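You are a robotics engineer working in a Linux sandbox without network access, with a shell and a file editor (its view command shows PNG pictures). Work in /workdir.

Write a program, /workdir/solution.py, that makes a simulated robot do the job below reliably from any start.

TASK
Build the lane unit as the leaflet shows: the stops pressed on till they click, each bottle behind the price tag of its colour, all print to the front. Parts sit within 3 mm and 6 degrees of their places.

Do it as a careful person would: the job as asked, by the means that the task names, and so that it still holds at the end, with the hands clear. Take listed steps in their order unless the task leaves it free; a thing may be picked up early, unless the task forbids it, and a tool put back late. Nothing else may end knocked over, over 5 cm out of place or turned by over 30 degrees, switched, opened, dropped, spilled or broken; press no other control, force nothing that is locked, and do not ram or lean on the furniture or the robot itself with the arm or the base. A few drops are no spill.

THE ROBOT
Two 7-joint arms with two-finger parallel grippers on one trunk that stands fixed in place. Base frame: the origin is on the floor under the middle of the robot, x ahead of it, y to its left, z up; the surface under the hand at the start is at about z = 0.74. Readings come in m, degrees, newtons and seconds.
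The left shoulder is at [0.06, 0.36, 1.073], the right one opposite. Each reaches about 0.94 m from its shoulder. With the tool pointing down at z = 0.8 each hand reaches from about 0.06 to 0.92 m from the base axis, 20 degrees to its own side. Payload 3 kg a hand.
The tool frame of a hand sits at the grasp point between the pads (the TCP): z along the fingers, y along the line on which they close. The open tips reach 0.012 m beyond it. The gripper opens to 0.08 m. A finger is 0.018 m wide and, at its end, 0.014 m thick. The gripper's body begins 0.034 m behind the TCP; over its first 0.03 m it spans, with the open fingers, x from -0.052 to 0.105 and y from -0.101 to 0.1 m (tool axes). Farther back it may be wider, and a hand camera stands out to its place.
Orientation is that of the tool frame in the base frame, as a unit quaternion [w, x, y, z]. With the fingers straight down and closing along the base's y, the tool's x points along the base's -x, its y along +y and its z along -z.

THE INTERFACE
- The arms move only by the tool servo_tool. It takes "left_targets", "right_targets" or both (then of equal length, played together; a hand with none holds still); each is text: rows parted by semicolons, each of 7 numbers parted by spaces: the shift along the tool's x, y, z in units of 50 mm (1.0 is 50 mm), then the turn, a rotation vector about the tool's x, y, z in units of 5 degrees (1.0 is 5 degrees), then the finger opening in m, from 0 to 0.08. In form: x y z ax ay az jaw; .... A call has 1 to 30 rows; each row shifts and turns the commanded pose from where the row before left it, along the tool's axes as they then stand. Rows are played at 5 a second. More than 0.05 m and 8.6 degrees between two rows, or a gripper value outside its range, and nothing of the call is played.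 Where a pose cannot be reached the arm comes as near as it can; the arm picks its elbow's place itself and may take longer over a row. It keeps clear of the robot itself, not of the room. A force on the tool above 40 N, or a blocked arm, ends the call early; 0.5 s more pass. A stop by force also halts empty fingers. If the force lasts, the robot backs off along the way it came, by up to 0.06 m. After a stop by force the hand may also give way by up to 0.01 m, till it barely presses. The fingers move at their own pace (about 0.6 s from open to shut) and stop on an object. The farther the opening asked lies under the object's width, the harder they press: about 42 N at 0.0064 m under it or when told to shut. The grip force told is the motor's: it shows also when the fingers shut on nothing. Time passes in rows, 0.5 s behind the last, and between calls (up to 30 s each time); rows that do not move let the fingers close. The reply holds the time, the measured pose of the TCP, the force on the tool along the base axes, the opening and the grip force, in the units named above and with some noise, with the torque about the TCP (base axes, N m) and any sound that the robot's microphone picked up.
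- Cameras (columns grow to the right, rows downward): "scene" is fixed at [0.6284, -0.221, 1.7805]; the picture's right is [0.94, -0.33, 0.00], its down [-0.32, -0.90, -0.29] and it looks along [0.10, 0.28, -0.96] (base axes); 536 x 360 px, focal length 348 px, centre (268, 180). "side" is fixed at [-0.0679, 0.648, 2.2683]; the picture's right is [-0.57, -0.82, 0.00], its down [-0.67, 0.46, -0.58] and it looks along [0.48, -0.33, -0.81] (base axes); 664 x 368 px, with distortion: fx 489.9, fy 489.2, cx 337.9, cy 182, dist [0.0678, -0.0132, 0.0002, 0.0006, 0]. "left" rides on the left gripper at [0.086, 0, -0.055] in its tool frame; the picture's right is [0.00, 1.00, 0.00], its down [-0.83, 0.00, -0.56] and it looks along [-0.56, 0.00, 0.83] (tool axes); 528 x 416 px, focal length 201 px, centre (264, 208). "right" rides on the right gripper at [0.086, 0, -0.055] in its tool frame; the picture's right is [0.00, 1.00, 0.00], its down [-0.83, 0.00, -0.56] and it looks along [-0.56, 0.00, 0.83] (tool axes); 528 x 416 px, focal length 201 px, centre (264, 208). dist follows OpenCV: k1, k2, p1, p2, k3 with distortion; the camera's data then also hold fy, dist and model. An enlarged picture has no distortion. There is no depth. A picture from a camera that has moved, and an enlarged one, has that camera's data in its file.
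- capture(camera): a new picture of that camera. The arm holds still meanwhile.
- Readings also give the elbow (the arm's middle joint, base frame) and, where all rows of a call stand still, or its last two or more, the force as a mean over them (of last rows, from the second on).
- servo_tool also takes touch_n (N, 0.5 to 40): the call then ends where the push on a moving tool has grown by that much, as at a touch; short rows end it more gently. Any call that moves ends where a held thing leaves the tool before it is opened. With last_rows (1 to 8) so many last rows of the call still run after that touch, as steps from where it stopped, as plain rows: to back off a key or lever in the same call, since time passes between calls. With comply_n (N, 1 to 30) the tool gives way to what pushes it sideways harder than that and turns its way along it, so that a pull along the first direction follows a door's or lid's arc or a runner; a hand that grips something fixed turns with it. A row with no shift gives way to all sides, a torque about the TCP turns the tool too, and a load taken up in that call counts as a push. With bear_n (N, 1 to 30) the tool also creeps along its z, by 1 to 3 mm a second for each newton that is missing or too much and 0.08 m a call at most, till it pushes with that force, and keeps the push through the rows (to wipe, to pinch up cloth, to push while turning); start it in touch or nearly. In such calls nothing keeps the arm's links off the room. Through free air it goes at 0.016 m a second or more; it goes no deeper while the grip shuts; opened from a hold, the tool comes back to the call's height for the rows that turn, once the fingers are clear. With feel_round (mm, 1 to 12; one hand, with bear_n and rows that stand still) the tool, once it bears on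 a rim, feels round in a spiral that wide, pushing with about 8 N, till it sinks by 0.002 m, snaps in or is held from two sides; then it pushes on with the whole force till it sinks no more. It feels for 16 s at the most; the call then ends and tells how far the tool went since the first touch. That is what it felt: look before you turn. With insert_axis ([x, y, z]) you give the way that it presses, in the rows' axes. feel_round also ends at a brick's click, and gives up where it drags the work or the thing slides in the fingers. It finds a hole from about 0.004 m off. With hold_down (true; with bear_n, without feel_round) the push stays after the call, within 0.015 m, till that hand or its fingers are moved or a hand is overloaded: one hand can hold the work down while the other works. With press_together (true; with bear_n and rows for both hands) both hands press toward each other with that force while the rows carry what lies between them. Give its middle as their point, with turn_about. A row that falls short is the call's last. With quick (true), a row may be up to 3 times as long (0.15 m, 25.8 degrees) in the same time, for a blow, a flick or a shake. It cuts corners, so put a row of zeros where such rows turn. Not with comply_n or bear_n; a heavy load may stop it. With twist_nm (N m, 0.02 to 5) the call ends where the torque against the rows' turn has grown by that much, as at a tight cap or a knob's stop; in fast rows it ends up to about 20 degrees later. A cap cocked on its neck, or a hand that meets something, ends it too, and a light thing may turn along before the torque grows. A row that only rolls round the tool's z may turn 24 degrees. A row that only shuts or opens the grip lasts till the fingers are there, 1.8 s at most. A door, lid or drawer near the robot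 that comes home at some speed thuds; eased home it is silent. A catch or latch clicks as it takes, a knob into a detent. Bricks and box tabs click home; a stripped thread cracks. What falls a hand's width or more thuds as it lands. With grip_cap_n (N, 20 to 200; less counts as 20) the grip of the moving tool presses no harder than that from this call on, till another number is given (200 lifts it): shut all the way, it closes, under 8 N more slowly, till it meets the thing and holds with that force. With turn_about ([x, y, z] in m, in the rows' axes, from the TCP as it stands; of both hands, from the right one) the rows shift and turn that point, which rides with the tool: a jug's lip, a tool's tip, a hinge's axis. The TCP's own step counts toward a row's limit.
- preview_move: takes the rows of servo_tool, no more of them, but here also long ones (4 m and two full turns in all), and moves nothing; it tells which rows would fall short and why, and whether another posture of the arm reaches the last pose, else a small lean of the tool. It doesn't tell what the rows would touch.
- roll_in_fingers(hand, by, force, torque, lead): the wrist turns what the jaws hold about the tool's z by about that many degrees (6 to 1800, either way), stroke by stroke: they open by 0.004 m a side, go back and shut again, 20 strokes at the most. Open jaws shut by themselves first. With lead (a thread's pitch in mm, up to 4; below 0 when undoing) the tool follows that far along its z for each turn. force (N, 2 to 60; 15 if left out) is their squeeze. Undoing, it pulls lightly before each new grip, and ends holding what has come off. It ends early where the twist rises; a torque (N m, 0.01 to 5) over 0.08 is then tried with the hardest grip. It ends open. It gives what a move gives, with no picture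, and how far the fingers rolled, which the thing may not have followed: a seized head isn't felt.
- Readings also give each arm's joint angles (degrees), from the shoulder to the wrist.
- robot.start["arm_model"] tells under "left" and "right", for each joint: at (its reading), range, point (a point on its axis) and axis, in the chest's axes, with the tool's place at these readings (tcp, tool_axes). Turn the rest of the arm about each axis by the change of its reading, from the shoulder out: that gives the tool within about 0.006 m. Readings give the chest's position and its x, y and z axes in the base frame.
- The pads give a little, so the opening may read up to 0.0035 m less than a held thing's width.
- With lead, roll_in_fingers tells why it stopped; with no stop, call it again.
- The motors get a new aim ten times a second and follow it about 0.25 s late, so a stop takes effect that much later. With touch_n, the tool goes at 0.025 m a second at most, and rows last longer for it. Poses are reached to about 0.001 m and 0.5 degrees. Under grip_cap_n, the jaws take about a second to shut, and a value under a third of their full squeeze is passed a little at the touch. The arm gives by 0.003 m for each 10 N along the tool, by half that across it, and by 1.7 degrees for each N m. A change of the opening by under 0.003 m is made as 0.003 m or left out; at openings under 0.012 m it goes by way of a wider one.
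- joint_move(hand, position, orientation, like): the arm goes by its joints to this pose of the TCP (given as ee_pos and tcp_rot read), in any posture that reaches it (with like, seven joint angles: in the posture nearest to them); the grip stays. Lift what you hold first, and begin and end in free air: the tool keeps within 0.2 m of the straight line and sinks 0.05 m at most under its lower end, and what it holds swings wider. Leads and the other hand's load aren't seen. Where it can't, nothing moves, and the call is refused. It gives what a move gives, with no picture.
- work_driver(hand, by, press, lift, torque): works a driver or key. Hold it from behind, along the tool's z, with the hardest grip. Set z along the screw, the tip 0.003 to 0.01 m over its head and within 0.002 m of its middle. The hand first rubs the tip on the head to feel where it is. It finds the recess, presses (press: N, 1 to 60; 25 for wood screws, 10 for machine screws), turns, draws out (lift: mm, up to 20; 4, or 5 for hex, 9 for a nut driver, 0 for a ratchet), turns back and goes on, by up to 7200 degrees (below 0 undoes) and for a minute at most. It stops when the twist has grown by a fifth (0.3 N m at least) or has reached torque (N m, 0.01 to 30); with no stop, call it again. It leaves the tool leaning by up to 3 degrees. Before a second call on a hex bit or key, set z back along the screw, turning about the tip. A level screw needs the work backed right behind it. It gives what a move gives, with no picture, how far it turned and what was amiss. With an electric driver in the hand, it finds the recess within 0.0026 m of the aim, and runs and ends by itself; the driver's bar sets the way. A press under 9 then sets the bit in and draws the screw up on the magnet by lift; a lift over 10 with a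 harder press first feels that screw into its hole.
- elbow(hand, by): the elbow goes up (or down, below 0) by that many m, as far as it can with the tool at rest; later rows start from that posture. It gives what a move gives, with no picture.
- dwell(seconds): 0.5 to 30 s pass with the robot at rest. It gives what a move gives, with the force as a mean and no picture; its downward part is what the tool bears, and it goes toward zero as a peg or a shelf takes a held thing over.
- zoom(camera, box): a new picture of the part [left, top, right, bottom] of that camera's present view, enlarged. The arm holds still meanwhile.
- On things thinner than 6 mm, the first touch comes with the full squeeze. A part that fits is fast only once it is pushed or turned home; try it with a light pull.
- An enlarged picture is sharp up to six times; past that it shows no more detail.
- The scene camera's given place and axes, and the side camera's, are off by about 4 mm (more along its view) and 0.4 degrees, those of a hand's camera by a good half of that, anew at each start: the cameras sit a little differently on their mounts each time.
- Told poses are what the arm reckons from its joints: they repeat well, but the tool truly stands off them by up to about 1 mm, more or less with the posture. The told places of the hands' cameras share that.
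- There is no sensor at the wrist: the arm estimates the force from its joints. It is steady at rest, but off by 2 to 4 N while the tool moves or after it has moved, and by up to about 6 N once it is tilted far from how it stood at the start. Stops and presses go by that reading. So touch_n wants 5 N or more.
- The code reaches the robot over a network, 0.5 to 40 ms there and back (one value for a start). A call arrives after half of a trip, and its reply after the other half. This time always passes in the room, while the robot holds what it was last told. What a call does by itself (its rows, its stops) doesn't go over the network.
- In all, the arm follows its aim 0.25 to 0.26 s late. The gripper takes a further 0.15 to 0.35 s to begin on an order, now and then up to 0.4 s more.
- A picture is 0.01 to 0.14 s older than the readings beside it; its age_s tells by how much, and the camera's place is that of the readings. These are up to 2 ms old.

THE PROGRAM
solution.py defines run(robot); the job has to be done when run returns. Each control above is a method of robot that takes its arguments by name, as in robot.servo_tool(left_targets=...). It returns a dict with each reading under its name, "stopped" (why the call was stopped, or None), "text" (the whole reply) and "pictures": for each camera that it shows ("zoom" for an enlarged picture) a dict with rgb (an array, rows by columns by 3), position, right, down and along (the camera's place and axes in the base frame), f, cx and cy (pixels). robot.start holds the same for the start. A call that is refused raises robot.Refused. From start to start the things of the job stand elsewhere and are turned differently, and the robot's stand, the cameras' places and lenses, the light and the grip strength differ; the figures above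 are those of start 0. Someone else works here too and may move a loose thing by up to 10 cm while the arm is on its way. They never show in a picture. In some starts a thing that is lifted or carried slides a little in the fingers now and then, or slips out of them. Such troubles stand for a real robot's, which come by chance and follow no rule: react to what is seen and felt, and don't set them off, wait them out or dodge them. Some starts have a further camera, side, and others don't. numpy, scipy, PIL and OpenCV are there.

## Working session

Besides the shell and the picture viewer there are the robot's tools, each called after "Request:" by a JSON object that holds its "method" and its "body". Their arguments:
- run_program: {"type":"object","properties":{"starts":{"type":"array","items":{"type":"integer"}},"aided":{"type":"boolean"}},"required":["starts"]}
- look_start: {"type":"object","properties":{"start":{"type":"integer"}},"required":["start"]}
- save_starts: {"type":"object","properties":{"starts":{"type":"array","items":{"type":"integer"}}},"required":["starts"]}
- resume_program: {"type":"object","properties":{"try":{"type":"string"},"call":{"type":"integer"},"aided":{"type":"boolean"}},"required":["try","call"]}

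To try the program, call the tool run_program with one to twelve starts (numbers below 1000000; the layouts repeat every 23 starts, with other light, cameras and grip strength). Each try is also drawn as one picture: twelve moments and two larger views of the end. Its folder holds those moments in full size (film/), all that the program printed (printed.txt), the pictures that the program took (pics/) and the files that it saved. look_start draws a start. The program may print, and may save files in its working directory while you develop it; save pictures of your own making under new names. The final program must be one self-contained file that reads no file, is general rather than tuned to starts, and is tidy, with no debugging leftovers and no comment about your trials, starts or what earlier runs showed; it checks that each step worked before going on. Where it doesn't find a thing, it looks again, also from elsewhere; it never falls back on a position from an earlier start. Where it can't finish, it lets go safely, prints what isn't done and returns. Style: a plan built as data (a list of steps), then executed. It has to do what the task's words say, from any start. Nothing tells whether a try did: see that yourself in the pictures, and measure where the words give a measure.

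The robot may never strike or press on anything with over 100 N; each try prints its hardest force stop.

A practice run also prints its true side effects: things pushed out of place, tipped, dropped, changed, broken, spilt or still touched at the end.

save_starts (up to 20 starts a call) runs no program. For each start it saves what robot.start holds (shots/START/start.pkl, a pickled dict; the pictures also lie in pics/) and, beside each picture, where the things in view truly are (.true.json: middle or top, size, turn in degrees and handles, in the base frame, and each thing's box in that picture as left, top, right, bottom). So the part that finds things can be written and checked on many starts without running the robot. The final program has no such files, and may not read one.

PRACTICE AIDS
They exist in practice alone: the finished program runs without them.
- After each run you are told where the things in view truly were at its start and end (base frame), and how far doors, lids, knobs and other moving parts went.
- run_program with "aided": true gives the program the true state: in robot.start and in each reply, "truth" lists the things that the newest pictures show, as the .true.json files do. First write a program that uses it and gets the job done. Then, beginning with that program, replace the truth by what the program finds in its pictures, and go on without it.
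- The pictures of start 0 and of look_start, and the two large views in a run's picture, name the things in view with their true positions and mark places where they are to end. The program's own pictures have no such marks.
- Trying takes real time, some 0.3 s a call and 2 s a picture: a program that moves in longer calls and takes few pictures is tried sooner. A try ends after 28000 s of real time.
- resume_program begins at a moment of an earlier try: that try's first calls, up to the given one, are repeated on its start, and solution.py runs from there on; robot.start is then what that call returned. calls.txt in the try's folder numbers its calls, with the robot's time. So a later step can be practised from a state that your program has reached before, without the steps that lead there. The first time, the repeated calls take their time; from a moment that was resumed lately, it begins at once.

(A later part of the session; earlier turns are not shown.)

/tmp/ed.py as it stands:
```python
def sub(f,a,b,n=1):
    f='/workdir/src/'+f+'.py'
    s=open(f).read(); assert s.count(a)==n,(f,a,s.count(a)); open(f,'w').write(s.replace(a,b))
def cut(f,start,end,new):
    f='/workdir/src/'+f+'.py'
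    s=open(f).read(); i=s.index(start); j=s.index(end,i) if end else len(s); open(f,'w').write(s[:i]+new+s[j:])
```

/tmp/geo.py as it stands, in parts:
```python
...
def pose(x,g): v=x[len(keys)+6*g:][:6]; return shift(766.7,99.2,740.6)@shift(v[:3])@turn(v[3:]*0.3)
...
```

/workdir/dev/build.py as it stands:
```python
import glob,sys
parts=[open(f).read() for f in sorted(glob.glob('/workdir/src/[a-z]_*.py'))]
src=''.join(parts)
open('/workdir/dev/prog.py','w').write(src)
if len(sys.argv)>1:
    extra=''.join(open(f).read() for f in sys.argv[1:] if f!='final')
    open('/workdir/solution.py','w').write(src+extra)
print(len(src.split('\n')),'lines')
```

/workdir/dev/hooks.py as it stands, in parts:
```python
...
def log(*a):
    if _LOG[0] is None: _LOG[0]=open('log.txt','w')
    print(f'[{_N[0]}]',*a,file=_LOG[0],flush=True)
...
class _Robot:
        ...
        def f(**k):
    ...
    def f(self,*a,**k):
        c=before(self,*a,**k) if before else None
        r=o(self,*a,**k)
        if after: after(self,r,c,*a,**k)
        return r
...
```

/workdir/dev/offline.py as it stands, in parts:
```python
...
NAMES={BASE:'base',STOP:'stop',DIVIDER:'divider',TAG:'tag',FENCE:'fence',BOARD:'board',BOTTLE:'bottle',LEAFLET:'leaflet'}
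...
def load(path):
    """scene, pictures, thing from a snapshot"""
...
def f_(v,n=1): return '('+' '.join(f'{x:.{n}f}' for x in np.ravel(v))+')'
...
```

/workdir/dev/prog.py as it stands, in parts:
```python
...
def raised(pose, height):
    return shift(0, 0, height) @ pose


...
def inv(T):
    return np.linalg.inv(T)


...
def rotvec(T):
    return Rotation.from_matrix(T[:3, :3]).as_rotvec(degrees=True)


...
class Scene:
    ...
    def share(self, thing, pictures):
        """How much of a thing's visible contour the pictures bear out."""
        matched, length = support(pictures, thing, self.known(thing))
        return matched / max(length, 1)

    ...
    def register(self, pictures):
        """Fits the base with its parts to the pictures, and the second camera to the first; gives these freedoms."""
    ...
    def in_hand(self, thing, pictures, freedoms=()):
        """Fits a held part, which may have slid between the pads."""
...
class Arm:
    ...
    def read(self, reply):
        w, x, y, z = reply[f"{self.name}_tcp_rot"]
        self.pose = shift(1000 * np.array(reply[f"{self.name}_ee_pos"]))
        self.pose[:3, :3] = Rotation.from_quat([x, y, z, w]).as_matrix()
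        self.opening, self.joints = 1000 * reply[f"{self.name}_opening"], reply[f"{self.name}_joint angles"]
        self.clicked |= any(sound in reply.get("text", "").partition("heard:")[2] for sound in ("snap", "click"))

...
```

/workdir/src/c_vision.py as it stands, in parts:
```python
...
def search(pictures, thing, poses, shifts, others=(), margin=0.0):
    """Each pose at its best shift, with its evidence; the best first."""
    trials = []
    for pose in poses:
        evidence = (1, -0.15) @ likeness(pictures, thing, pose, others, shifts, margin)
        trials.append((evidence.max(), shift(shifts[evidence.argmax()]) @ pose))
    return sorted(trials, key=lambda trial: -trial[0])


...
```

View /tmp/m.png

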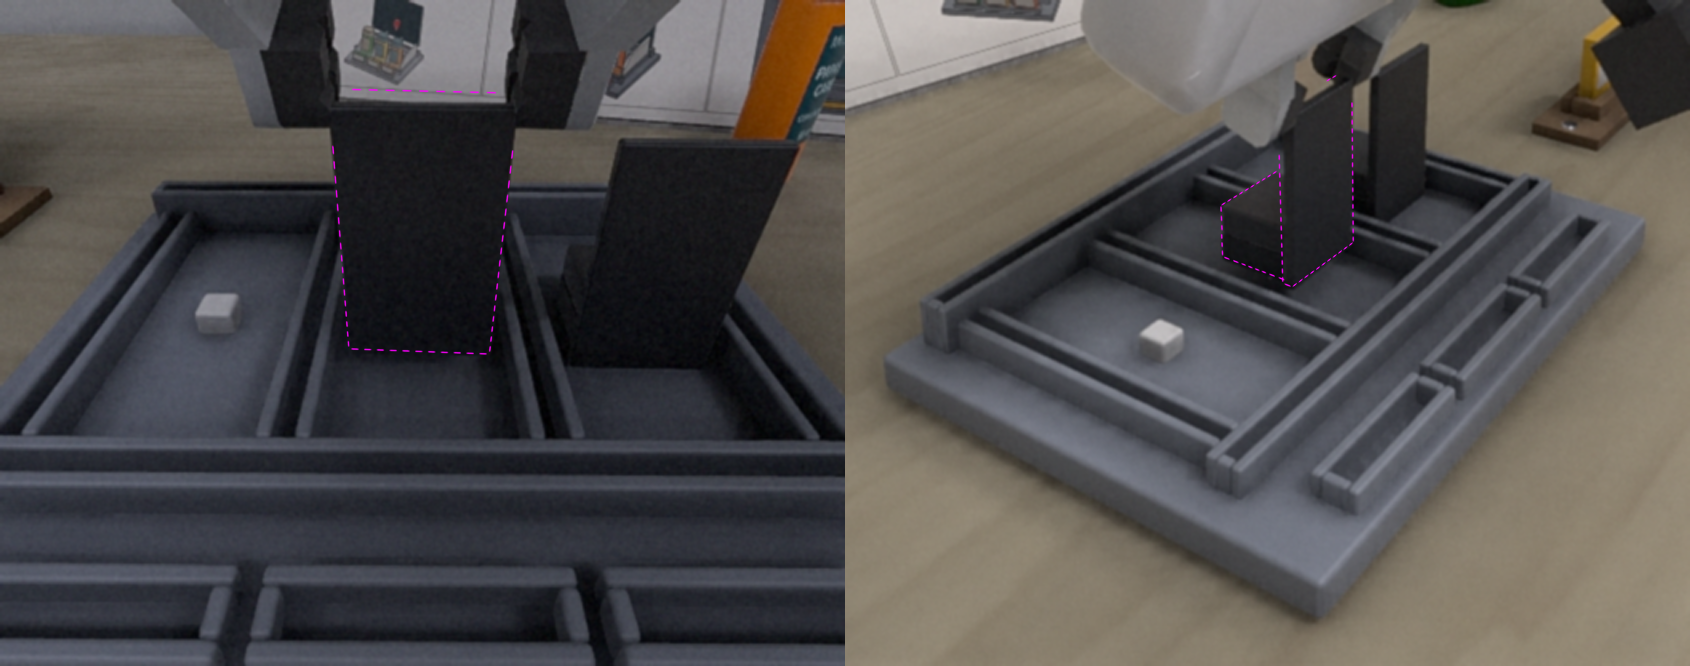

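```bash
cd /workdir && cat > /tmp/e3.py <<'EOF'
exec(open('/tmp/ed.py').read())
d='d_scene'
sub(d,"""        trials = []
        for thing.pose, bonus in ((expected, 0.08), (expected, 0.0), (slid[0][1], 0.0), (slid[1][1], 0.0)):
""","""        guesses, trials = [slid[0][1], slid[1][1], *(raised(expected, -drop) for drop in (0, 7, 13, 20))], []
        for thing.pose, bonus in ((expected, 0.08), *((guess, 0.0) for guess in guesses)):
""")
EOF
python3 /tmp/e3.py && python3 dev/build.py && cat > /tmp/t43.py <<'EOF'
import sys; sys.path.insert(0,'/workdir/dev')
from offline import *
import glob,re
from multiprocessing import Pool
def one(f):
    S,pics,t=load(f)
    if t is None: return None
    n=int(re.search(r's(\d+)_',f.rsplit('/',1)[1])[1]); L=[l for l in open(f.rsplit('/',1)[0]+'/log.txt') if l.startswith(f'[{n}] in_hand')]
    if not L: return None
    old=np.array(re.search(r'slid \((.*?)\)\((.*?)\)',L[0]).expand(r'\1 \2').split(),float)
    fr=S.register(pics); e=t.pose; tool=pics[0].tool
    if not fr: return None
    t0=time.time(); S.in_hand(t,pics,fr); T=inv(pics[0].tool)@t.pose@inv(e)@pics[0].tool
    return f[14:],NAMES[t.kind],old,np.r_[T[:3,3],rotvec(T)],S.share(t,pics),time.time()-t0
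if __name__=='__main__':
    F=sorted(glob.glob('/workdir/runs/027*/s*_reg.pkl'))
    R=[r for r in Pool(2).map(one,F,4) if r]; print(len(R),np.mean([r[5] for r in R]))
    for r in R:
        if np.abs(r[2]-r[3])[:3].max()>0.6 or np.abs(r[2]-r[3])[3:].max()>1: print(r[0],r[1],f_(r[2]),f_(r[3]),round(r[4],2))
EOF
OMP_NUM_THREADS=1 timeout 570 python3 /tmp/t43.py
```

```text
2045 lines
219 0.7371005598268553
027_start41/s856_reg.pkl board (6.5 -0.0 14.4 0.4 -3.8 -0.1) (8.8 0.4 17.8 -2.2 0.6 0.8) 0.68
027_start53/s061_reg.pkl stop (6.9 0.4 9.7 -1.2 39.4 -1.0) (7.0 -0.1 9.7 0.2 -0.2 -0.3) 0.62
```

```bash
cd /workdir && grep -n -A22 "^\[856\] in_hand" runs/027_start41/log.txt | grep -v "     [lr] t=" | cut -c1-200; python3 dev/build.py dev/hooks.py
```

```text
872:[856] in_hand board/teal sup 0.54 e 0.65 len 6.1 slid (6.5 -0.0 14.4)(0.4 -3.8 -0.1) on base (68.9 -12.6 34.3)(-9.7 0.3 -0.1) 
874-[857] ROUTE board/teal left 23 (-0 -2 152) w4 - -> lean16 r710 q(-16 79 -78) final 0s
877-[860]   felt False part on base (67.2 -3.3 49.1)(-5.9 0.1 -0.4) from (67.7 -3.4 74.8)(-6.0 0.1 0.1)
878-[863] register True sup 0.69 e 0.63 len 9.5 (764.9 100.2 740.7)(0.1 -0.1 -0.1) ['(-0.15 -0.07 -1.34 -0.22 -0.04 0.05)'] 
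879-[863] in_hand board/teal sup 0.69 e 0.95 len 7.7 slid (0.9 -0.0 3.6)(-1.7 4.4 0.3) on base (72.0 7.4 45.0)(-1.6 -1.6 -0.2) 
882-[865]   felt False part on base (67.9 -3.5 42.9)(-6.1 0.0 -0.2) from (67.6 -3.3 52.0)(-6.1 -0.0 0.3)
883-[868] register True sup 0.69 e 0.62 len 9.6 (764.1 99.9 740.4)(0.1 -0.1 -0.1) ['(0.38 0.43 -1.45 -0.20 0.03 0.08)'] 
884-[868] in_hand board/teal sup 0.71 e 0.89 len 7.5 slid (0.3 -0.1 0.5)(0.1 0.1 -0.1) on base (67.7 -3.0 42.1)(-6.0 0.1 -0.1) 
887-[870]   felt False part on base (67.3 -3.3 41.8)(-5.7 -0.2 -0.2) from (66.9 -3.3 44.8)(-6.0 0.1 -0.1)
2045 lines
```

Request:
{"method": "run_program", "body": {"starts": [53,54,60,63,64,65,66,67,68,69,70,71]}}

```text
start 53: the program ran to its end; ended at 768 s after 581 calls; force stops 0; side effects: none; picture: runs/028_start53/film.png
truly, at the start (base frame, m): lane divider middle [0.665, 0.387, 0.77], turned -90.0 degrees; lane divider middle [0.665, 0.342, 0.77], turned -90.0 degrees; lane divider middle [0.665, 0.297, 0.77], turned -90.0 degrees; lane divider middle [0.665, 0.252, 0.77], turned -90.0 degrees; front fence middle [0.802, 0.33, 0.764], turned -90.0 degrees; back board middle [0.868, 0.33, 0.821], turned -90.0 degrees; price tag middle [0.745, -0.31, 0.763], turned -90.0 degrees; small shampoo bottle middle [0.859, -0.247, 0.791], turned -114.0 degrees; price tag middle [0.745, -0.16, 0.763], turned -90.0 degrees; small conditioner bottle middle [0.909, -0.341, 0.791], turned -132.0 degrees; price tag middle [0.745, -0.235, 0.763], turned -90.0 degrees; small conditioner bottle middle [0.903, -0.114, 0.791], turned -51.0 degrees; lane stop middle [0.623, -0.168, 0.77], turned -103.0 degrees; lane stop middle [0.656, -0.238, 0.77], turned -122.0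 degrees; lane stop middle [0.63, -0.317, 0.755], turned 35.0 degrees; lane unit base middle [0.765, 0.05, 0.755], turned -90.0 degrees
truly, at the end (base frame, m): lane divider middle [0.778, 0.078, 0.778], turned -90.0 degrees; lane divider middle [0.778, 0.134, 0.778], turned -90.0 degrees; lane divider middle [0.778, -0.034, 0.778], turned -90.0 degrees; lane divider middle [0.778, 0.021, 0.778], turned -90.0 degrees; front fence middle [0.724, 0.05, 0.772], turned -90.0 degrees; back board middle [0.832, 0.05, 0.829], turned -90.0 degrees; price tag middle [0.698, 0.105, 0.771], turned -90.0 degrees; small shampoo bottle middle [0.744, 0.106, 0.805], turned -90.0 degrees; price tag middle [0.698, 0.05, 0.771], turned -90.0 degrees; small conditioner bottle middle [0.746, 0.049, 0.805], turned -91.0 degrees; price tag middle [0.698, -0.006, 0.771], turned -90.0 degrees; small conditioner bottle middle [0.743, -0.007, 0.805], turned -91.0 degrees; lane stop middle [0.774, 0.106, 0.784], turned -90.0 degrees; lane stop middle [0.774, 0.05, 0.784], turned -91.0 degrees; lane stop middle [0.774, -0.006, 0.784], turned -91.0 degrees
right stop: the part slipped out of the fingers
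The lane unit is built.

start 54: the program ran to its end; ended at 833 s after 640 calls; force stops 0; side effects: none; picture: runs/028_start54/film.png
truly, at the start (base frame, m): lane divider middle [0.665, 0.338, 0.77], turned -90.0 degrees; lane divider middle [0.665, 0.293, 0.77], turned -90.0 degrees; lane divider middle [0.665, 0.247, 0.77], turned -90.0 degrees; lane divider middle [0.665, 0.202, 0.77], turned -90.0 degrees; front fence middle [0.802, 0.28, 0.764], turned -90.0 degrees; back board middle [0.868, 0.28, 0.821], turned -90.0 degrees; price tag middle [0.745, -0.36, 0.763], turned -90.0 degrees; small shampoo bottle middle [0.819, -0.306, 0.791], turned -54.0 degrees; price tag middle [0.745, -0.21, 0.763], turned -90.0 degrees; small conditioner bottle middle [0.879, -0.325, 0.791], turned 43.0 degrees; price tag middle [0.745, -0.285, 0.763], turned -90.0 degrees; small conditioner bottle middle [0.848, -0.181, 0.791], turned -66.0 degrees; lane stop middle [0.656, -0.165, 0.77], turned -47.0 degrees; lane stop middle [0.592, -0.217, 0.77], turned -104.0 degrees; lane stop middle [0.664, -0.334, 0.77], turned -33.0 degrees; lane unit base middle [0.765, 0.0, 0.755], turned -90.0 degrees
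truly, at the end (base frame, m): lane divider middle [0.778, 0.084, 0.778], turned -90.0 degrees; lane divider middle [0.778, -0.084, 0.778], turned -90.0 degrees; lane divider middle [0.778, 0.028, 0.778], turned -90.0 degrees; lane divider middle [0.778, -0.028, 0.778], turned -90.0 degrees; front fence middle [0.724, 0.0, 0.772], turned -90.0 degrees; back board middle [0.832, 0.0, 0.829], turned -90.0 degrees; price tag middle [0.698, 0.056, 0.771], turned -90.0 degrees; small shampoo bottle middle [0.745, 0.055, 0.805], turned -90.0 degrees; price tag middle [0.698, 0.0, 0.771], turned -89.0 degrees; small conditioner bottle middle [0.745, 0.0, 0.805], turned -88.0 degrees; price tag middle [0.698, -0.056, 0.771], turned -90.0 degrees; small conditioner bottle middle [0.744, -0.055, 0.805], turned -91.0 degrees; lane stop middle [0.774, -0.056, 0.784], turned -90.0 degrees; lane stop middle [0.774, 0.0, 0.784], turned -90.0 degrees; lane stop middle [0.774, 0.056, 0.784], turned -91.0 degrees
green tag: the part slipped out of the fingers
yellow bottle: the part does not sit in its place
back board: the part is stuck
The lane unit is built.

start 60: the program ran to its end; ended at 758 s after 616 calls; force stops 0; side effects: none; picture: runs/028_start60/film.png
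truly, at the start (base frame, m): lane divider middle [0.665, 0.387, 0.77], turned -90.0 degrees; lane divider middle [0.665, 0.342, 0.77], turned -90.0 degrees; lane divider middle [0.665, 0.297, 0.77], turned -90.0 degrees; lane divider middle [0.665, 0.252, 0.77], turned -90.0 degrees; front fence middle [0.802, 0.33, 0.764], turned -90.0 degrees; back board middle [0.868, 0.33, 0.821], turned -90.0 degrees; price tag middle [0.745, -0.31, 0.763], turned -90.0 degrees; small shampoo bottle middle [0.941, -0.152, 0.791], turned 48.0 degrees; price tag middle [0.745, -0.16, 0.763], turned -90.0 degrees; small conditioner bottle middle [0.844, -0.234, 0.791], turned -118.0 degrees; price tag middle [0.745, -0.235, 0.763], turned -90.0 degrees; small conditioner bottle middle [0.793, -0.211, 0.791], turned -87.0 degrees; lane stop middle [0.592, -0.116, 0.77], turned -52.0 degrees; lane stop middle [0.69, -0.128, 0.77], turned -88.0 degrees; lane stop middle [0.599, -0.237, 0.77], turned -91.0 degrees; lane unit base middle [0.765, 0.05, 0.755], turned -90.0 degrees
truly, at the end (base frame, m): lane divider middle [0.778, 0.078, 0.778], turned -90.0 degrees; lane divider middle [0.778, 0.134, 0.778], turned -90.0 degrees; lane divider middle [0.778, -0.034, 0.778], turned -90.0 degrees; lane divider middle [0.778, 0.022, 0.778], turned -90.0 degrees; front fence middle [0.724, 0.05, 0.772], turned -90.0 degrees; back board middle [0.833, 0.05, 0.829], turned -90.0 degrees; price tag middle [0.698, 0.106, 0.771], turned -90.0 degrees; small shampoo bottle middle [0.743, 0.105, 0.805], turned -90.0 degrees; price tag middle [0.698, 0.05, 0.771], turned -90.0 degrees; small conditioner bottle middle [0.744, 0.05, 0.805], turned -91.0 degrees; price tag middle [0.698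, -0.006, 0.771], turned -90.0 degrees; small conditioner bottle middle [0.744, -0.006, 0.805], turned -91.0 degrees; lane stop middle [0.774, -0.006, 0.784], turned -91.0 degrees; lane stop middle [0.774, 0.106, 0.784], turned -90.0 degrees; lane stop middle [0.774, 0.05, 0.784], turned -91.0 degrees
The lane unit is built.

start 63: the program ran to its end; ended at 781 s after 602 calls; force stops 0; side effects: none; picture: runs/028_start63/film.png
truly, at the start (base frame, m): lane divider middle [0.665, 0.438, 0.77], turned -90.0 degrees; lane divider middle [0.665, 0.393, 0.77], turned -90.0 degrees; lane divider middle [0.665, 0.347, 0.77], turned -90.0 degrees; lane divider middle [0.665, 0.302, 0.77], turned -90.0 degrees; front fence middle [0.802, 0.38, 0.764], turned -90.0 degrees; back board middle [0.868, 0.38, 0.821], turned -90.0 degrees; price tag middle [0.745, -0.26, 0.763], turned -90.0 degrees; small shampoo bottle middle [0.923, -0.149, 0.791], turned -60.0 degrees; price tag middle [0.745, -0.11, 0.763], turned -90.0 degrees; small conditioner bottle middle [0.848, -0.307, 0.791], turned -78.0 degrees; price tag middle [0.745, -0.185, 0.763], turned -90.0 degrees; small conditioner bottle middle [0.816, -0.133, 0.791], turned 18.0 degrees; lane stop middle [0.587, 0.008, 0.77], turned -106.0 degrees; lane stop middle [0.679, -0.069, 0.77], turned -125.0 degrees; lane stop middle [0.62, -0.206, 0.77], turned -91.0 degrees; lane unit base middle [0.765, 0.1, 0.755], turned -90.0 degrees
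truly, at the end (base frame, m): lane divider middle [0.778, 0.016, 0.778], turned -90.0 degrees; lane divider middle [0.778, 0.128, 0.778], turned -90.0 degrees; lane divider middle [0.778, 0.184, 0.778], turned -90.0 degrees; lane divider middle [0.778, 0.072, 0.778], turned -90.0 degrees; front fence middle [0.724, 0.1, 0.772], turned -90.0 degrees; back board middle [0.832, 0.1, 0.829], turned -90.0 degrees; price tag middle [0.698, 0.156, 0.771], turned -90.0 degrees; small shampoo bottle middle [0.744, 0.155, 0.805], turned -89.0 degrees; price tag middle [0.698, 0.1, 0.771], turned -90.0 degrees; small conditioner bottle middle [0.744, 0.1, 0.805], turned -90.0 degrees; price tag middle [0.698, 0.044, 0.771], turned -90.0 degrees; small conditioner bottle middle [0.743, 0.043, 0.805], turned -93.0 degrees; lane stop middle [0.774, 0.156, 0.784], turned -89.0 degrees; lane stop middle [0.774, 0.044, 0.784], turned -89.0 degrees; lane stop middle [0.774, 0.1, 0.784], turned -90.0 degrees
The lane unit is built.

start 64: the program ran to its end; ended at 798 s after 584 calls; force stops 0; side effects: none; picture: runs/028_start64/film.png
truly, at the start (base frame, m): lane divider middle [0.665, 0.437, 0.77], turned -90.0 degrees; lane divider middle [0.665, 0.392, 0.77], turned -90.0 degrees; lane divider middle [0.665, 0.347, 0.77], turned -90.0 degrees; lane divider middle [0.665, 0.302, 0.77], turned -90.0 degrees; front fence middle [0.802, 0.38, 0.764], turned -90.0 degrees; back board middle [0.868, 0.38, 0.821], turned -90.0 degrees; price tag middle [0.745, -0.26, 0.763], turned -90.0 degrees; small shampoo bottle middle [0.812, -0.171, 0.791], turned -80.0 degrees; price tag middle [0.745, -0.11, 0.763], turned -90.0 degrees; small conditioner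 bottle middle [0.838, -0.291, 0.791], turned 5.0 degrees; price tag middle [0.745, -0.185, 0.763], turned -90.0 degrees; small conditioner bottle middle [0.828, -0.081, 0.791], turned -95.0 degrees; lane stop middle [0.684, -0.06, 0.77], turned -78.0 degrees; lane stop middle [0.694, -0.197, 0.77], turned -93.0 degrees; lane stop middle [0.616, -0.264, 0.755], turned -70.0 degrees; lane unit base middle [0.765, 0.1, 0.755], turned -90.0 degrees
truly, at the end (base frame, m): lane divider middle [0.778, 0.016, 0.778], turned -90.0 degrees; lane divider middle [0.778, 0.128, 0.778], turned -90.0 degrees; lane divider middle [0.778, 0.184, 0.778], turned -90.0 degrees; lane divider middle [0.778, 0.072, 0.778], turned -90.0 degrees; front fence middle [0.723, 0.099, 0.772], turned -90.0 degrees; back board middle [0.832, 0.1, 0.829], turned -90.0 degrees; price tag middle [0.698, 0.156, 0.771], turned -90.0 degrees; small shampoo bottle middle [0.743, 0.156, 0.805], turned -90.0 degrees; price tag middle [0.697, 0.1, 0.771], turned -90.0 degrees; small conditioner bottle middle [0.743, 0.099, 0.805], turned -89.0 degrees; price tag middle [0.698, 0.043, 0.771], turned -90.0 degrees; small conditioner bottle middle [0.743, 0.043, 0.805], turned -91.0 degrees; lane stop middle [0.773, 0.156, 0.784], turned -90.0 degrees; lane stop middle [0.773, 0.044, 0.784], turned -90.0 degrees; lane stop middle [0.773, 0.1, 0.784], turned -90.0 degrees
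The lane unit is built.

start 65: the program ran to its end; ended at 764 s after 584 calls; force stops 0; side effects: none; picture: runs/028_start65/film.png
truly, at the start (base frame, m): lane divider middle [0.665, 0.437, 0.77], turned -90.0 degrees; lane divider middle [0.665, 0.392, 0.77], turned -90.0 degrees; lane divider middle [0.665, 0.347, 0.77], turned -90.0 degrees; lane divider middle [0.665, 0.302, 0.77], turned -90.0 degrees; front fence middle [0.802, 0.38, 0.764], turned -90.0 degrees; back board middle [0.868, 0.38, 0.821], turned -90.0 degrees; price tag middle [0.745, -0.26, 0.763], turned -90.0 degrees; small shampoo bottle middle [0.951, -0.171, 0.791], turned -96.0 degrees; price tag middle [0.745, -0.11, 0.763], turned -90.0 degrees; small conditioner bottle middle [0.828, -0.304, 0.791], turned -148.0 degrees; price tag middle [0.745, -0.185, 0.763], turned -90.0 degrees; small conditioner bottle middle [0.886, -0.137, 0.791], turned -66.0 degrees; lane stop middle [0.601, -0.009, 0.77], turned -74.0 degrees; lane stop middle [0.663, -0.157, 0.77], turned -104.0 degrees; lane stop middle [0.618, -0.28, 0.755], turned -35.0 degrees; lane unit base middle [0.765, 0.1, 0.755], turned -90.0 degrees
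truly, at the end (base frame, m): lane divider middle [0.778, 0.016, 0.778], turned -90.0 degrees; lane divider middle [0.778, 0.128, 0.778], turned -90.0 degrees; lane divider middle [0.778, 0.184, 0.778], turned -90.0 degrees; lane divider middle [0.778, 0.072, 0.778], turned -90.0 degrees; front fence middle [0.724, 0.1, 0.772], turned -90.0 degrees; back board middle [0.832, 0.1, 0.829], turned -90.0 degrees; price tag middle [0.698, 0.156, 0.771], turned -90.0 degrees; small shampoo bottle middle [0.744, 0.155, 0.805], turned -90.0 degrees; price tag middle [0.698, 0.1, 0.771], turned -91.0 degrees; small conditioner bottle middle [0.745, 0.099, 0.805], turned -91.0 degrees; price tag middle [0.698, 0.044, 0.771], turned -90.0 degrees; small conditioner bottle middle [0.744, 0.043, 0.805], turned -91.0 degrees; lane stop middle [0.773, 0.156, 0.784], turned -90.0 degrees; lane stop middle [0.773, 0.044, 0.784], turned -91.0 degrees; lane stop middle [0.773, 0.1, 0.784], turned -90.0 degrees
green bottle: no grasp suits the part
The lane unit is built.

start 66: the program ran to its end; ended at 733 s after 540 calls; force stops 0; side effects: none; picture: runs/028_start66/film.png
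truly, at the start (base frame, m): lane divider middle [0.665, 0.438, 0.77], turned -90.0 degrees; lane divider middle [0.665, 0.393, 0.77], turned -90.0 degrees; lane divider middle [0.665, 0.347, 0.77], turned -90.0 degrees; lane divider middle [0.665, 0.302, 0.77], turned -90.0 degrees; front fence middle [0.802, 0.38, 0.764], turned -90.0 degrees; back board middle [0.868, 0.38, 0.821], turned -90.0 degrees; price tag middle [0.745, -0.26, 0.763], turned -90.0 degrees; small shampoo bottle middle [0.806, -0.19, 0.791], turned -82.0 degrees; price tag middle [0.745, -0.11, 0.763], turned -90.0 degrees; small conditioner bottle middle [0.849, -0.29, 0.791], turned -48.0 degrees; price tag middle [0.745, -0.185, 0.763], turned -90.0 degrees; small conditioner bottle middle [0.809, -0.111, 0.791], turned -89.0 degrees; lane stop middle [0.616, 0.017, 0.755], turned -124.0 degrees; lane stop middle [0.649, -0.165, 0.77], turned -116.0 degrees; lane stop middle [0.685, -0.309, 0.77], turned -83.0 degrees; lane unit base middle [0.765, 0.1, 0.755], turned -90.0 degrees
truly, at the end (base frame, m): lane divider middle [0.778, 0.015, 0.778], turned -87.0 degrees; lane divider middle [0.774, 0.127, 0.778], turned -88.0 degrees; lane divider middle [0.771, 0.183, 0.778], turned -88.0 degrees; lane divider middle [0.775, 0.071, 0.778], turned -87.0 degrees; front fence middle [0.721, 0.096, 0.772], turned -87.0 degrees; back board middle [0.829, 0.101, 0.829], turned -87.0 degrees; price tag middle [0.692, 0.152, 0.771], turned -88.0 degrees; small shampoo bottle middle [0.738, 0.152, 0.805], turned -87.0 degrees; price tag middle [0.695, 0.095, 0.771], turned -88.0 degrees; small conditioner bottle middle [0.741, 0.097, 0.805], turned -88.0 degrees; price tag middle [0.697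, 0.04, 0.771], turned -87.0 degrees; small conditioner bottle middle [0.743, 0.042, 0.805], turned -89.0 degrees; lane stop middle [0.768, 0.155, 0.784], turned -87.0 degrees; lane stop middle [0.773, 0.043, 0.784], turned -88.0 degrees; lane stop middle [0.77, 0.099, 0.784], turned -87.0 degrees
The lane unit is built.

start 67: the program ran to its end; ended at 811 s after 590 calls; force stops 0; side effects: none; picture: runs/028_start67/film.png
truly, at the start (base frame, m): lane divider middle [0.665, 0.388, 0.77], turned -90.0 degrees; lane divider middle [0.665, 0.343, 0.77], turned -90.0 degrees; lane divider middle [0.665, 0.297, 0.77], turned -90.0 degrees; lane divider middle [0.665, 0.252, 0.77], turned -90.0 degrees; front fence middle [0.802, 0.33, 0.764], turned -90.0 degrees; back board middle [0.868, 0.33, 0.821], turned -90.0 degrees; price tag middle [0.745, -0.31, 0.763], turned -90.0 degrees; small shampoo bottle middle [0.844, -0.248, 0.791], turned -79.0 degrees; price tag middle [0.745, -0.16, 0.763], turned -90.0 degrees; small conditioner bottle middle [0.906, -0.261, 0.791], turned 161.0 degrees; price tag middle [0.745, -0.235, 0.763], turned -90.0 degrees; small conditioner bottle middle [0.824, -0.145, 0.791], turned 70.0 degrees; lane stop middle [0.658, -0.171, 0.77], turned -61.0 degrees; lane stop middle [0.675, -0.242, 0.77], turned -133.0 degrees; lane stop middle [0.606, -0.236, 0.77], turned -50.0 degrees; lane unit base middle [0.765, 0.05, 0.755], turned -90.0 degrees
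truly, at the end (base frame, m): lane divider middle [0.777, 0.077, 0.778], turned -90.0 degrees; lane divider middle [0.777, 0.133, 0.778], turned -90.0 degrees; lane divider middle [0.776, -0.035, 0.778], turned -91.0 degrees; lane divider middle [0.776, 0.021, 0.778], turned -90.0 degrees; front fence middle [0.722, 0.05, 0.772], turned -90.0 degrees; back board middle [0.831, 0.049, 0.829], turned -90.0 degrees; price tag middle [0.697, 0.106, 0.771], turned -90.0 degrees; small shampoo bottle middle [0.743, 0.106, 0.805], turned -90.0 degrees; price tag middle [0.696, 0.049, 0.771], turned -91.0 degrees; small conditioner bottle middle [0.742, 0.049, 0.805], turned -91.0 degrees; price tag middle [0.696, -0.006, 0.771], turned -91.0 degrees; small conditioner bottle middle [0.741, -0.007, 0.805], turned -91.0 degrees; lane stop middle [0.772, -0.007, 0.784], turned -91.0 degrees; lane stop middle [0.772, 0.049, 0.784], turned -91.0 degrees; lane stop middle [0.772, 0.105, 0.784], turned -91.0 degrees
right stop: the part slipped out of the fingers
front fence: the part slipped out of the fingers
The lane unit is built.

start 68: the program ran to its end; ended at 716 s after 535 calls; force stops 0; side effects: none; picture: runs/028_start68/film.png
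truly, at the start (base frame, m): lane divider middle [0.665, 0.388, 0.77], turned -90.0 degrees; lane divider middle [0.665, 0.343, 0.77], turned -90.0 degrees; lane divider middle [0.665, 0.297, 0.77], turned -90.0 degrees; lane divider middle [0.665, 0.252, 0.77], turned -90.0 degrees; front fence middle [0.802, 0.33, 0.764], turned -90.0 degrees; back board middle [0.868, 0.33, 0.821], turned -90.0 degrees; price tag middle [0.745, -0.31, 0.763], turned -90.0 degrees; small shampoo bottle middle [0.811, -0.232, 0.791], turned -32.0 degrees; price tag middle [0.745, -0.16, 0.763], turned -90.0 degrees; small conditioner bottle middle [0.817, -0.312, 0.791], turned -86.0 degrees; price tag middle [0.745, -0.235, 0.763], turned -90.0 degrees; small conditioner bottle middle [0.797, -0.125, 0.791], turned -52.0 degrees; lane stop middle [0.636, -0.126, 0.77], turned -80.0 degrees; lane stop middle [0.624, -0.208, 0.77], turned -119.0 degrees; lane stop middle [0.677, -0.27, 0.77], turned -73.0 degrees; lane unit base middle [0.765, 0.05, 0.755], turned -90.0 degrees
truly, at the end (base frame, m): lane divider middle [0.776, 0.078, 0.778], turned -89.0 degrees; lane divider middle [0.775, 0.134, 0.778], turned -89.0 degrees; lane divider middle [0.778, -0.034, 0.778], turned -89.0 degrees; lane divider middle [0.777, 0.022, 0.778], turned -89.0 degrees; front fence middle [0.722, 0.049, 0.772], turned -89.0 degrees; back board middle [0.831, 0.051, 0.829], turned -89.0 degrees; price tag middle [0.695, 0.105, 0.771], turned -89.0 degrees; small shampoo bottle middle [0.742, 0.106, 0.805], turned -89.0 degrees; price tag middle [0.697, 0.048, 0.771], turned -89.0 degrees; small conditioner bottle middle [0.742, 0.051, 0.805], turned -90.0 degrees; price tag middle [0.697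, -0.008, 0.771], turned -89.0 degrees; small conditioner bottle middle [0.743, -0.007, 0.805], turned -90.0 degrees; lane stop middle [0.771, 0.106, 0.784], turned -89.0 degrees; lane stop middle [0.772, 0.05, 0.784], turned -89.0 degrees; lane stop middle [0.773, -0.006, 0.784], turned -89.0 degrees
The lane unit is built.

start 69: the program ran to its end; ended at 715 s after 528 calls; force stops 0; side effects: none; picture: runs/028_start69/film.png
truly, at the start (base frame, m): lane divider middle [0.665, 0.437, 0.77], turned -90.0 degrees; lane divider middle [0.665, 0.392, 0.77], turned -90.0 degrees; lane divider middle [0.665, 0.347, 0.77], turned -90.0 degrees; lane divider middle [0.665, 0.302, 0.77], turned -90.0 degrees; front fence middle [0.802, 0.38, 0.764], turned -90.0 degrees; back board middle [0.868, 0.38, 0.821], turned -90.0 degrees; price tag middle [0.745, -0.26, 0.763], turned -90.0 degrees; small shampoo bottle middle [0.838, -0.194, 0.791], turned -56.0 degrees; price tag middle [0.745, -0.11, 0.763], turned -90.0 degrees; small conditioner bottle middle [0.943, -0.192, 0.791], turned -132.0 degrees; price tag middle [0.745, -0.185, 0.763], turned -90.0 degrees; small conditioner bottle middle [0.819, -0.08, 0.791], turned -99.0 degrees; lane stop middle [0.644, -0.044, 0.77], turned -66.0 degrees; lane stop middle [0.682, -0.169, 0.77], turned -70.0 degrees; lane stop middle [0.632, -0.292, 0.77], turned -66.0 degrees; lane unit base middle [0.765, 0.1, 0.755], turned -90.0 degrees
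truly, at the end (base frame, m): lane divider middle [0.778, 0.016, 0.778], turned -90.0 degrees; lane divider middle [0.778, 0.128, 0.778], turned -90.0 degrees; lane divider middle [0.778, 0.184, 0.778], turned -90.0 degrees; lane divider middle [0.778, 0.072, 0.778], turned -90.0 degrees; front fence middle [0.724, 0.099, 0.772], turned -90.0 degrees; back board middle [0.832, 0.1, 0.829], turned -90.0 degrees; price tag middle [0.698, 0.156, 0.771], turned -90.0 degrees; small shampoo bottle middle [0.744, 0.155, 0.805], turned -91.0 degrees; price tag middle [0.698, 0.099, 0.771], turned -90.0 degrees; small conditioner bottle middle [0.744, 0.1, 0.805], turned -90.0 degrees; price tag middle [0.698, 0.044, 0.771], turned -90.0 degrees; small conditioner bottle middle [0.744, 0.043, 0.805], turned -91.0 degrees; lane stop middle [0.774, 0.156, 0.784], turned -90.0 degrees; lane stop middle [0.773, 0.044, 0.784], turned -90.0 degrees; lane stop middle [0.774, 0.1, 0.784], turned -90.0 degrees
The lane unit is built.

start 70: the program ran to its end; ended at 838 s after 602 calls; force stops 0; side effects: none; picture: runs/028_start70/film.png
truly, at the start (base frame, m): lane divider middle [0.665, 0.337, 0.77], turned -90.0 degrees; lane divider middle [0.665, 0.292, 0.77], turned -90.0 degrees; lane divider middle [0.665, 0.247, 0.77], turned -90.0 degrees; lane divider middle [0.665, 0.202, 0.77], turned -90.0 degrees; front fence middle [0.802, 0.28, 0.764], turned -90.0 degrees; back board middle [0.868, 0.28, 0.821], turned -90.0 degrees; price tag middle [0.745, -0.36, 0.763], turned -90.0 degrees; small shampoo bottle middle [0.801, -0.178, 0.791], turned -71.0 degrees; price tag middle [0.745, -0.21, 0.763], turned -90.0 degrees; small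 conditioner bottle middle [0.836, -0.321, 0.791], turned -87.0 degrees; price tag middle [0.745, -0.285, 0.763], turned -90.0 degrees; small conditioner bottle middle [0.855, -0.253, 0.791], turned -101.0 degrees; lane stop middle [0.638, -0.158, 0.755], turned -119.0 degrees; lane stop middle [0.628, -0.285, 0.77], turned -67.0 degrees; lane stop middle [0.592, -0.345, 0.77], turned -46.0 degrees; lane unit base middle [0.765, 0.0, 0.755], turned -90.0 degrees
truly, at the end (base frame, m): lane divider middle [0.778, 0.083, 0.778], turned -90.0 degrees; lane divider middle [0.777, -0.085, 0.778], turned -90.0 degrees; lane divider middle [0.778, 0.027, 0.778], turned -90.0 degrees; lane divider middle [0.777, -0.029, 0.778], turned -90.0 degrees; front fence middle [0.723, -0.001, 0.772], turned -90.0 degrees; back board middle [0.832, -0.001, 0.829], turned -90.0 degrees; price tag middle [0.697, 0.055, 0.771], turned -90.0 degrees; small shampoo bottle middle [0.745, 0.054, 0.805], turned -90.0 degrees; price tag middle [0.698, -0.001, 0.771], turned -90.0 degrees; small conditioner bottle middle [0.742, -0.003, 0.805], turned -91.0 degrees; price tag middle [0.697, -0.058, 0.771], turned -90.0 degrees; small conditioner bottle middle [0.744, -0.057, 0.805], turned -91.0 degrees; lane stop middle [0.773, 0.055, 0.784], turned -89.0 degrees; lane stop middle [0.773, -0.057, 0.784], turned -91.0 degrees; lane stop middle [0.773, -0.001, 0.784], turned -90.0 degrees
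yellow tag: the part slipped out of the fingers
The lane unit is built.

start 71: the program ran to its end; ended at 689 s after 529 calls; force stops 0; side effects: none; picture: runs/028_start71/film.png
truly, at the start (base frame, m): lane divider middle [0.665, 0.387, 0.77], turned -90.0 degrees; lane divider middle [0.665, 0.342, 0.77], turned -90.0 degrees; lane divider middle [0.665, 0.297, 0.77], turned -90.0 degrees; lane divider middle [0.665, 0.252, 0.77], turned -90.0 degrees; front fence middle [0.802, 0.33, 0.764], turned -90.0 degrees; back board middle [0.868, 0.33, 0.821], turned -90.0 degrees; price tag middle [0.745, -0.31, 0.763], turned -90.0 degrees; small shampoo bottle middle [0.894, -0.175, 0.791], turned -86.0 degrees; price tag middle [0.745, -0.16, 0.763], turned -90.0 degrees; small conditioner bottle middle [0.826, -0.326, 0.791], turned -136.0 degrees; price tag middle [0.745, -0.235, 0.763], turned -90.0 degrees; small conditioner bottle middle [0.815, -0.13, 0.791], turned -109.0 degrees; lane stop middle [0.687, -0.192, 0.77], turned -63.0 degrees; lane stop middle [0.615, -0.128, 0.755], turned 150.0 degrees; lane stop middle [0.633, -0.311, 0.77], turned -73.0 degrees; lane unit base middle [0.765, 0.05, 0.755], turned -90.0 degrees
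truly, at the end (base frame, m): lane divider middle [0.778, 0.078, 0.778], turned -90.0 degrees; lane divider middle [0.778, 0.134, 0.778], turned -90.0 degrees; lane divider middle [0.778, -0.034, 0.778], turned -90.0 degrees; lane divider middle [0.778, 0.022, 0.778], turned -90.0 degrees; front fence middle [0.723, 0.05, 0.772], turned -90.0 degrees; back board middle [0.832, 0.049, 0.829], turned -90.0 degrees; price tag middle [0.698, 0.106, 0.771], turned -90.0 degrees; small shampoo bottle middle [0.743, 0.107, 0.805], turned -90.0 degrees; price tag middle [0.698, 0.05, 0.771], turned -90.0 degrees; small conditioner bottle middle [0.745, 0.05, 0.805], turned -91.0 degrees; price tag middle [0.698, -0.006, 0.771], turned -90.0 degrees; small conditioner bottle middle [0.744, -0.007, 0.805], turned -91.0 degrees; lane stop middle [0.774, -0.006, 0.784], turned -90.0 degrees; lane stop middle [0.774, 0.106, 0.784], turned -90.0 degrees; lane stop middle [0.774, 0.05, 0.784], turned -90.0 degrees
The lane unit is built.
```

```bash
cd /workdir; cat dev/sum | head -30; dev/sum 028 | cut -c1-260 | head -70
```

```text
#!/bin/bash
# sum PREFIX: troubles and endings of the runs
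for d in /workdir/runs/$1*; do
  echo "## $(basename $d) $(tail -1 $d/log.txt) $(grep -o 't=[0-9]*' $d/log.txt | tail -1) :: $(tail -1 $d/printed.txt | cut -c1-150)"
  awk '/=====/{s=$3" "$4" "$5} /TROUBLE|Traceback|Error/{print "   ",s,"|",$0} /feel_round/{n++} END{if(n)print "    feel_round x" n}' $d/log.txt | cut -c1-150
done
## 028_start53 [581] END 1224s t=767 :: The lane unit is built.
    right stop 350s | [28] TROUBLE the part slipped out of the fingers
    feel_round x3
## 028_start54 [640] END 1271s t=833 :: The lane unit is built.
    green tag 680s | [282] TROUBLE the part slipped out of the fingers
    yellow bottle 986s | [530] TROUBLE the part does not sit in its place
    back board 1152s | [578] TROUBLE the part is stuck
    feel_round x1
## 028_start60 [616] END 1230s t=758 :: The lane unit is built.
    feel_round x1
## 028_start63 [602] END 1237s t=780 :: The lane unit is built.
    feel_round x1
## 028_start64 [584] END 1241s t=798 :: The lane unit is built.
    feel_round x2
## 028_start65 [584] END 1219s t=764 :: The lane unit is built.
    green bottle 1029s | [473] TROUBLE no grasp suits the part
    feel_round x3
## 028_start66 [540] END 1196s t=733 :: The lane unit is built.
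    feel_round x2
## 028_start67 [590] END 1258s t=811 :: The lane unit is built.
    right stop 348s | [28] TROUBLE the part slipped out of the fingers
    front fence 862s | [390] TROUBLE the part slipped out of the fingers
    feel_round x3
## 028_start68 [535] END 1174s t=716 :: The lane unit is built.
    feel_round x2
## 028_start69 [528] END 1144s t=714 :: The lane unit is built.
    feel_round x1
## 028_start70 [602] END 1306s t=837 :: The lane unit is built.
    yellow tag 860s | [357] TROUBLE the part slipped out of the fingers
    feel_round x4
## 028_start71 [529] END 1125s t=688 :: The lane unit is built.
    feel_round x1
```

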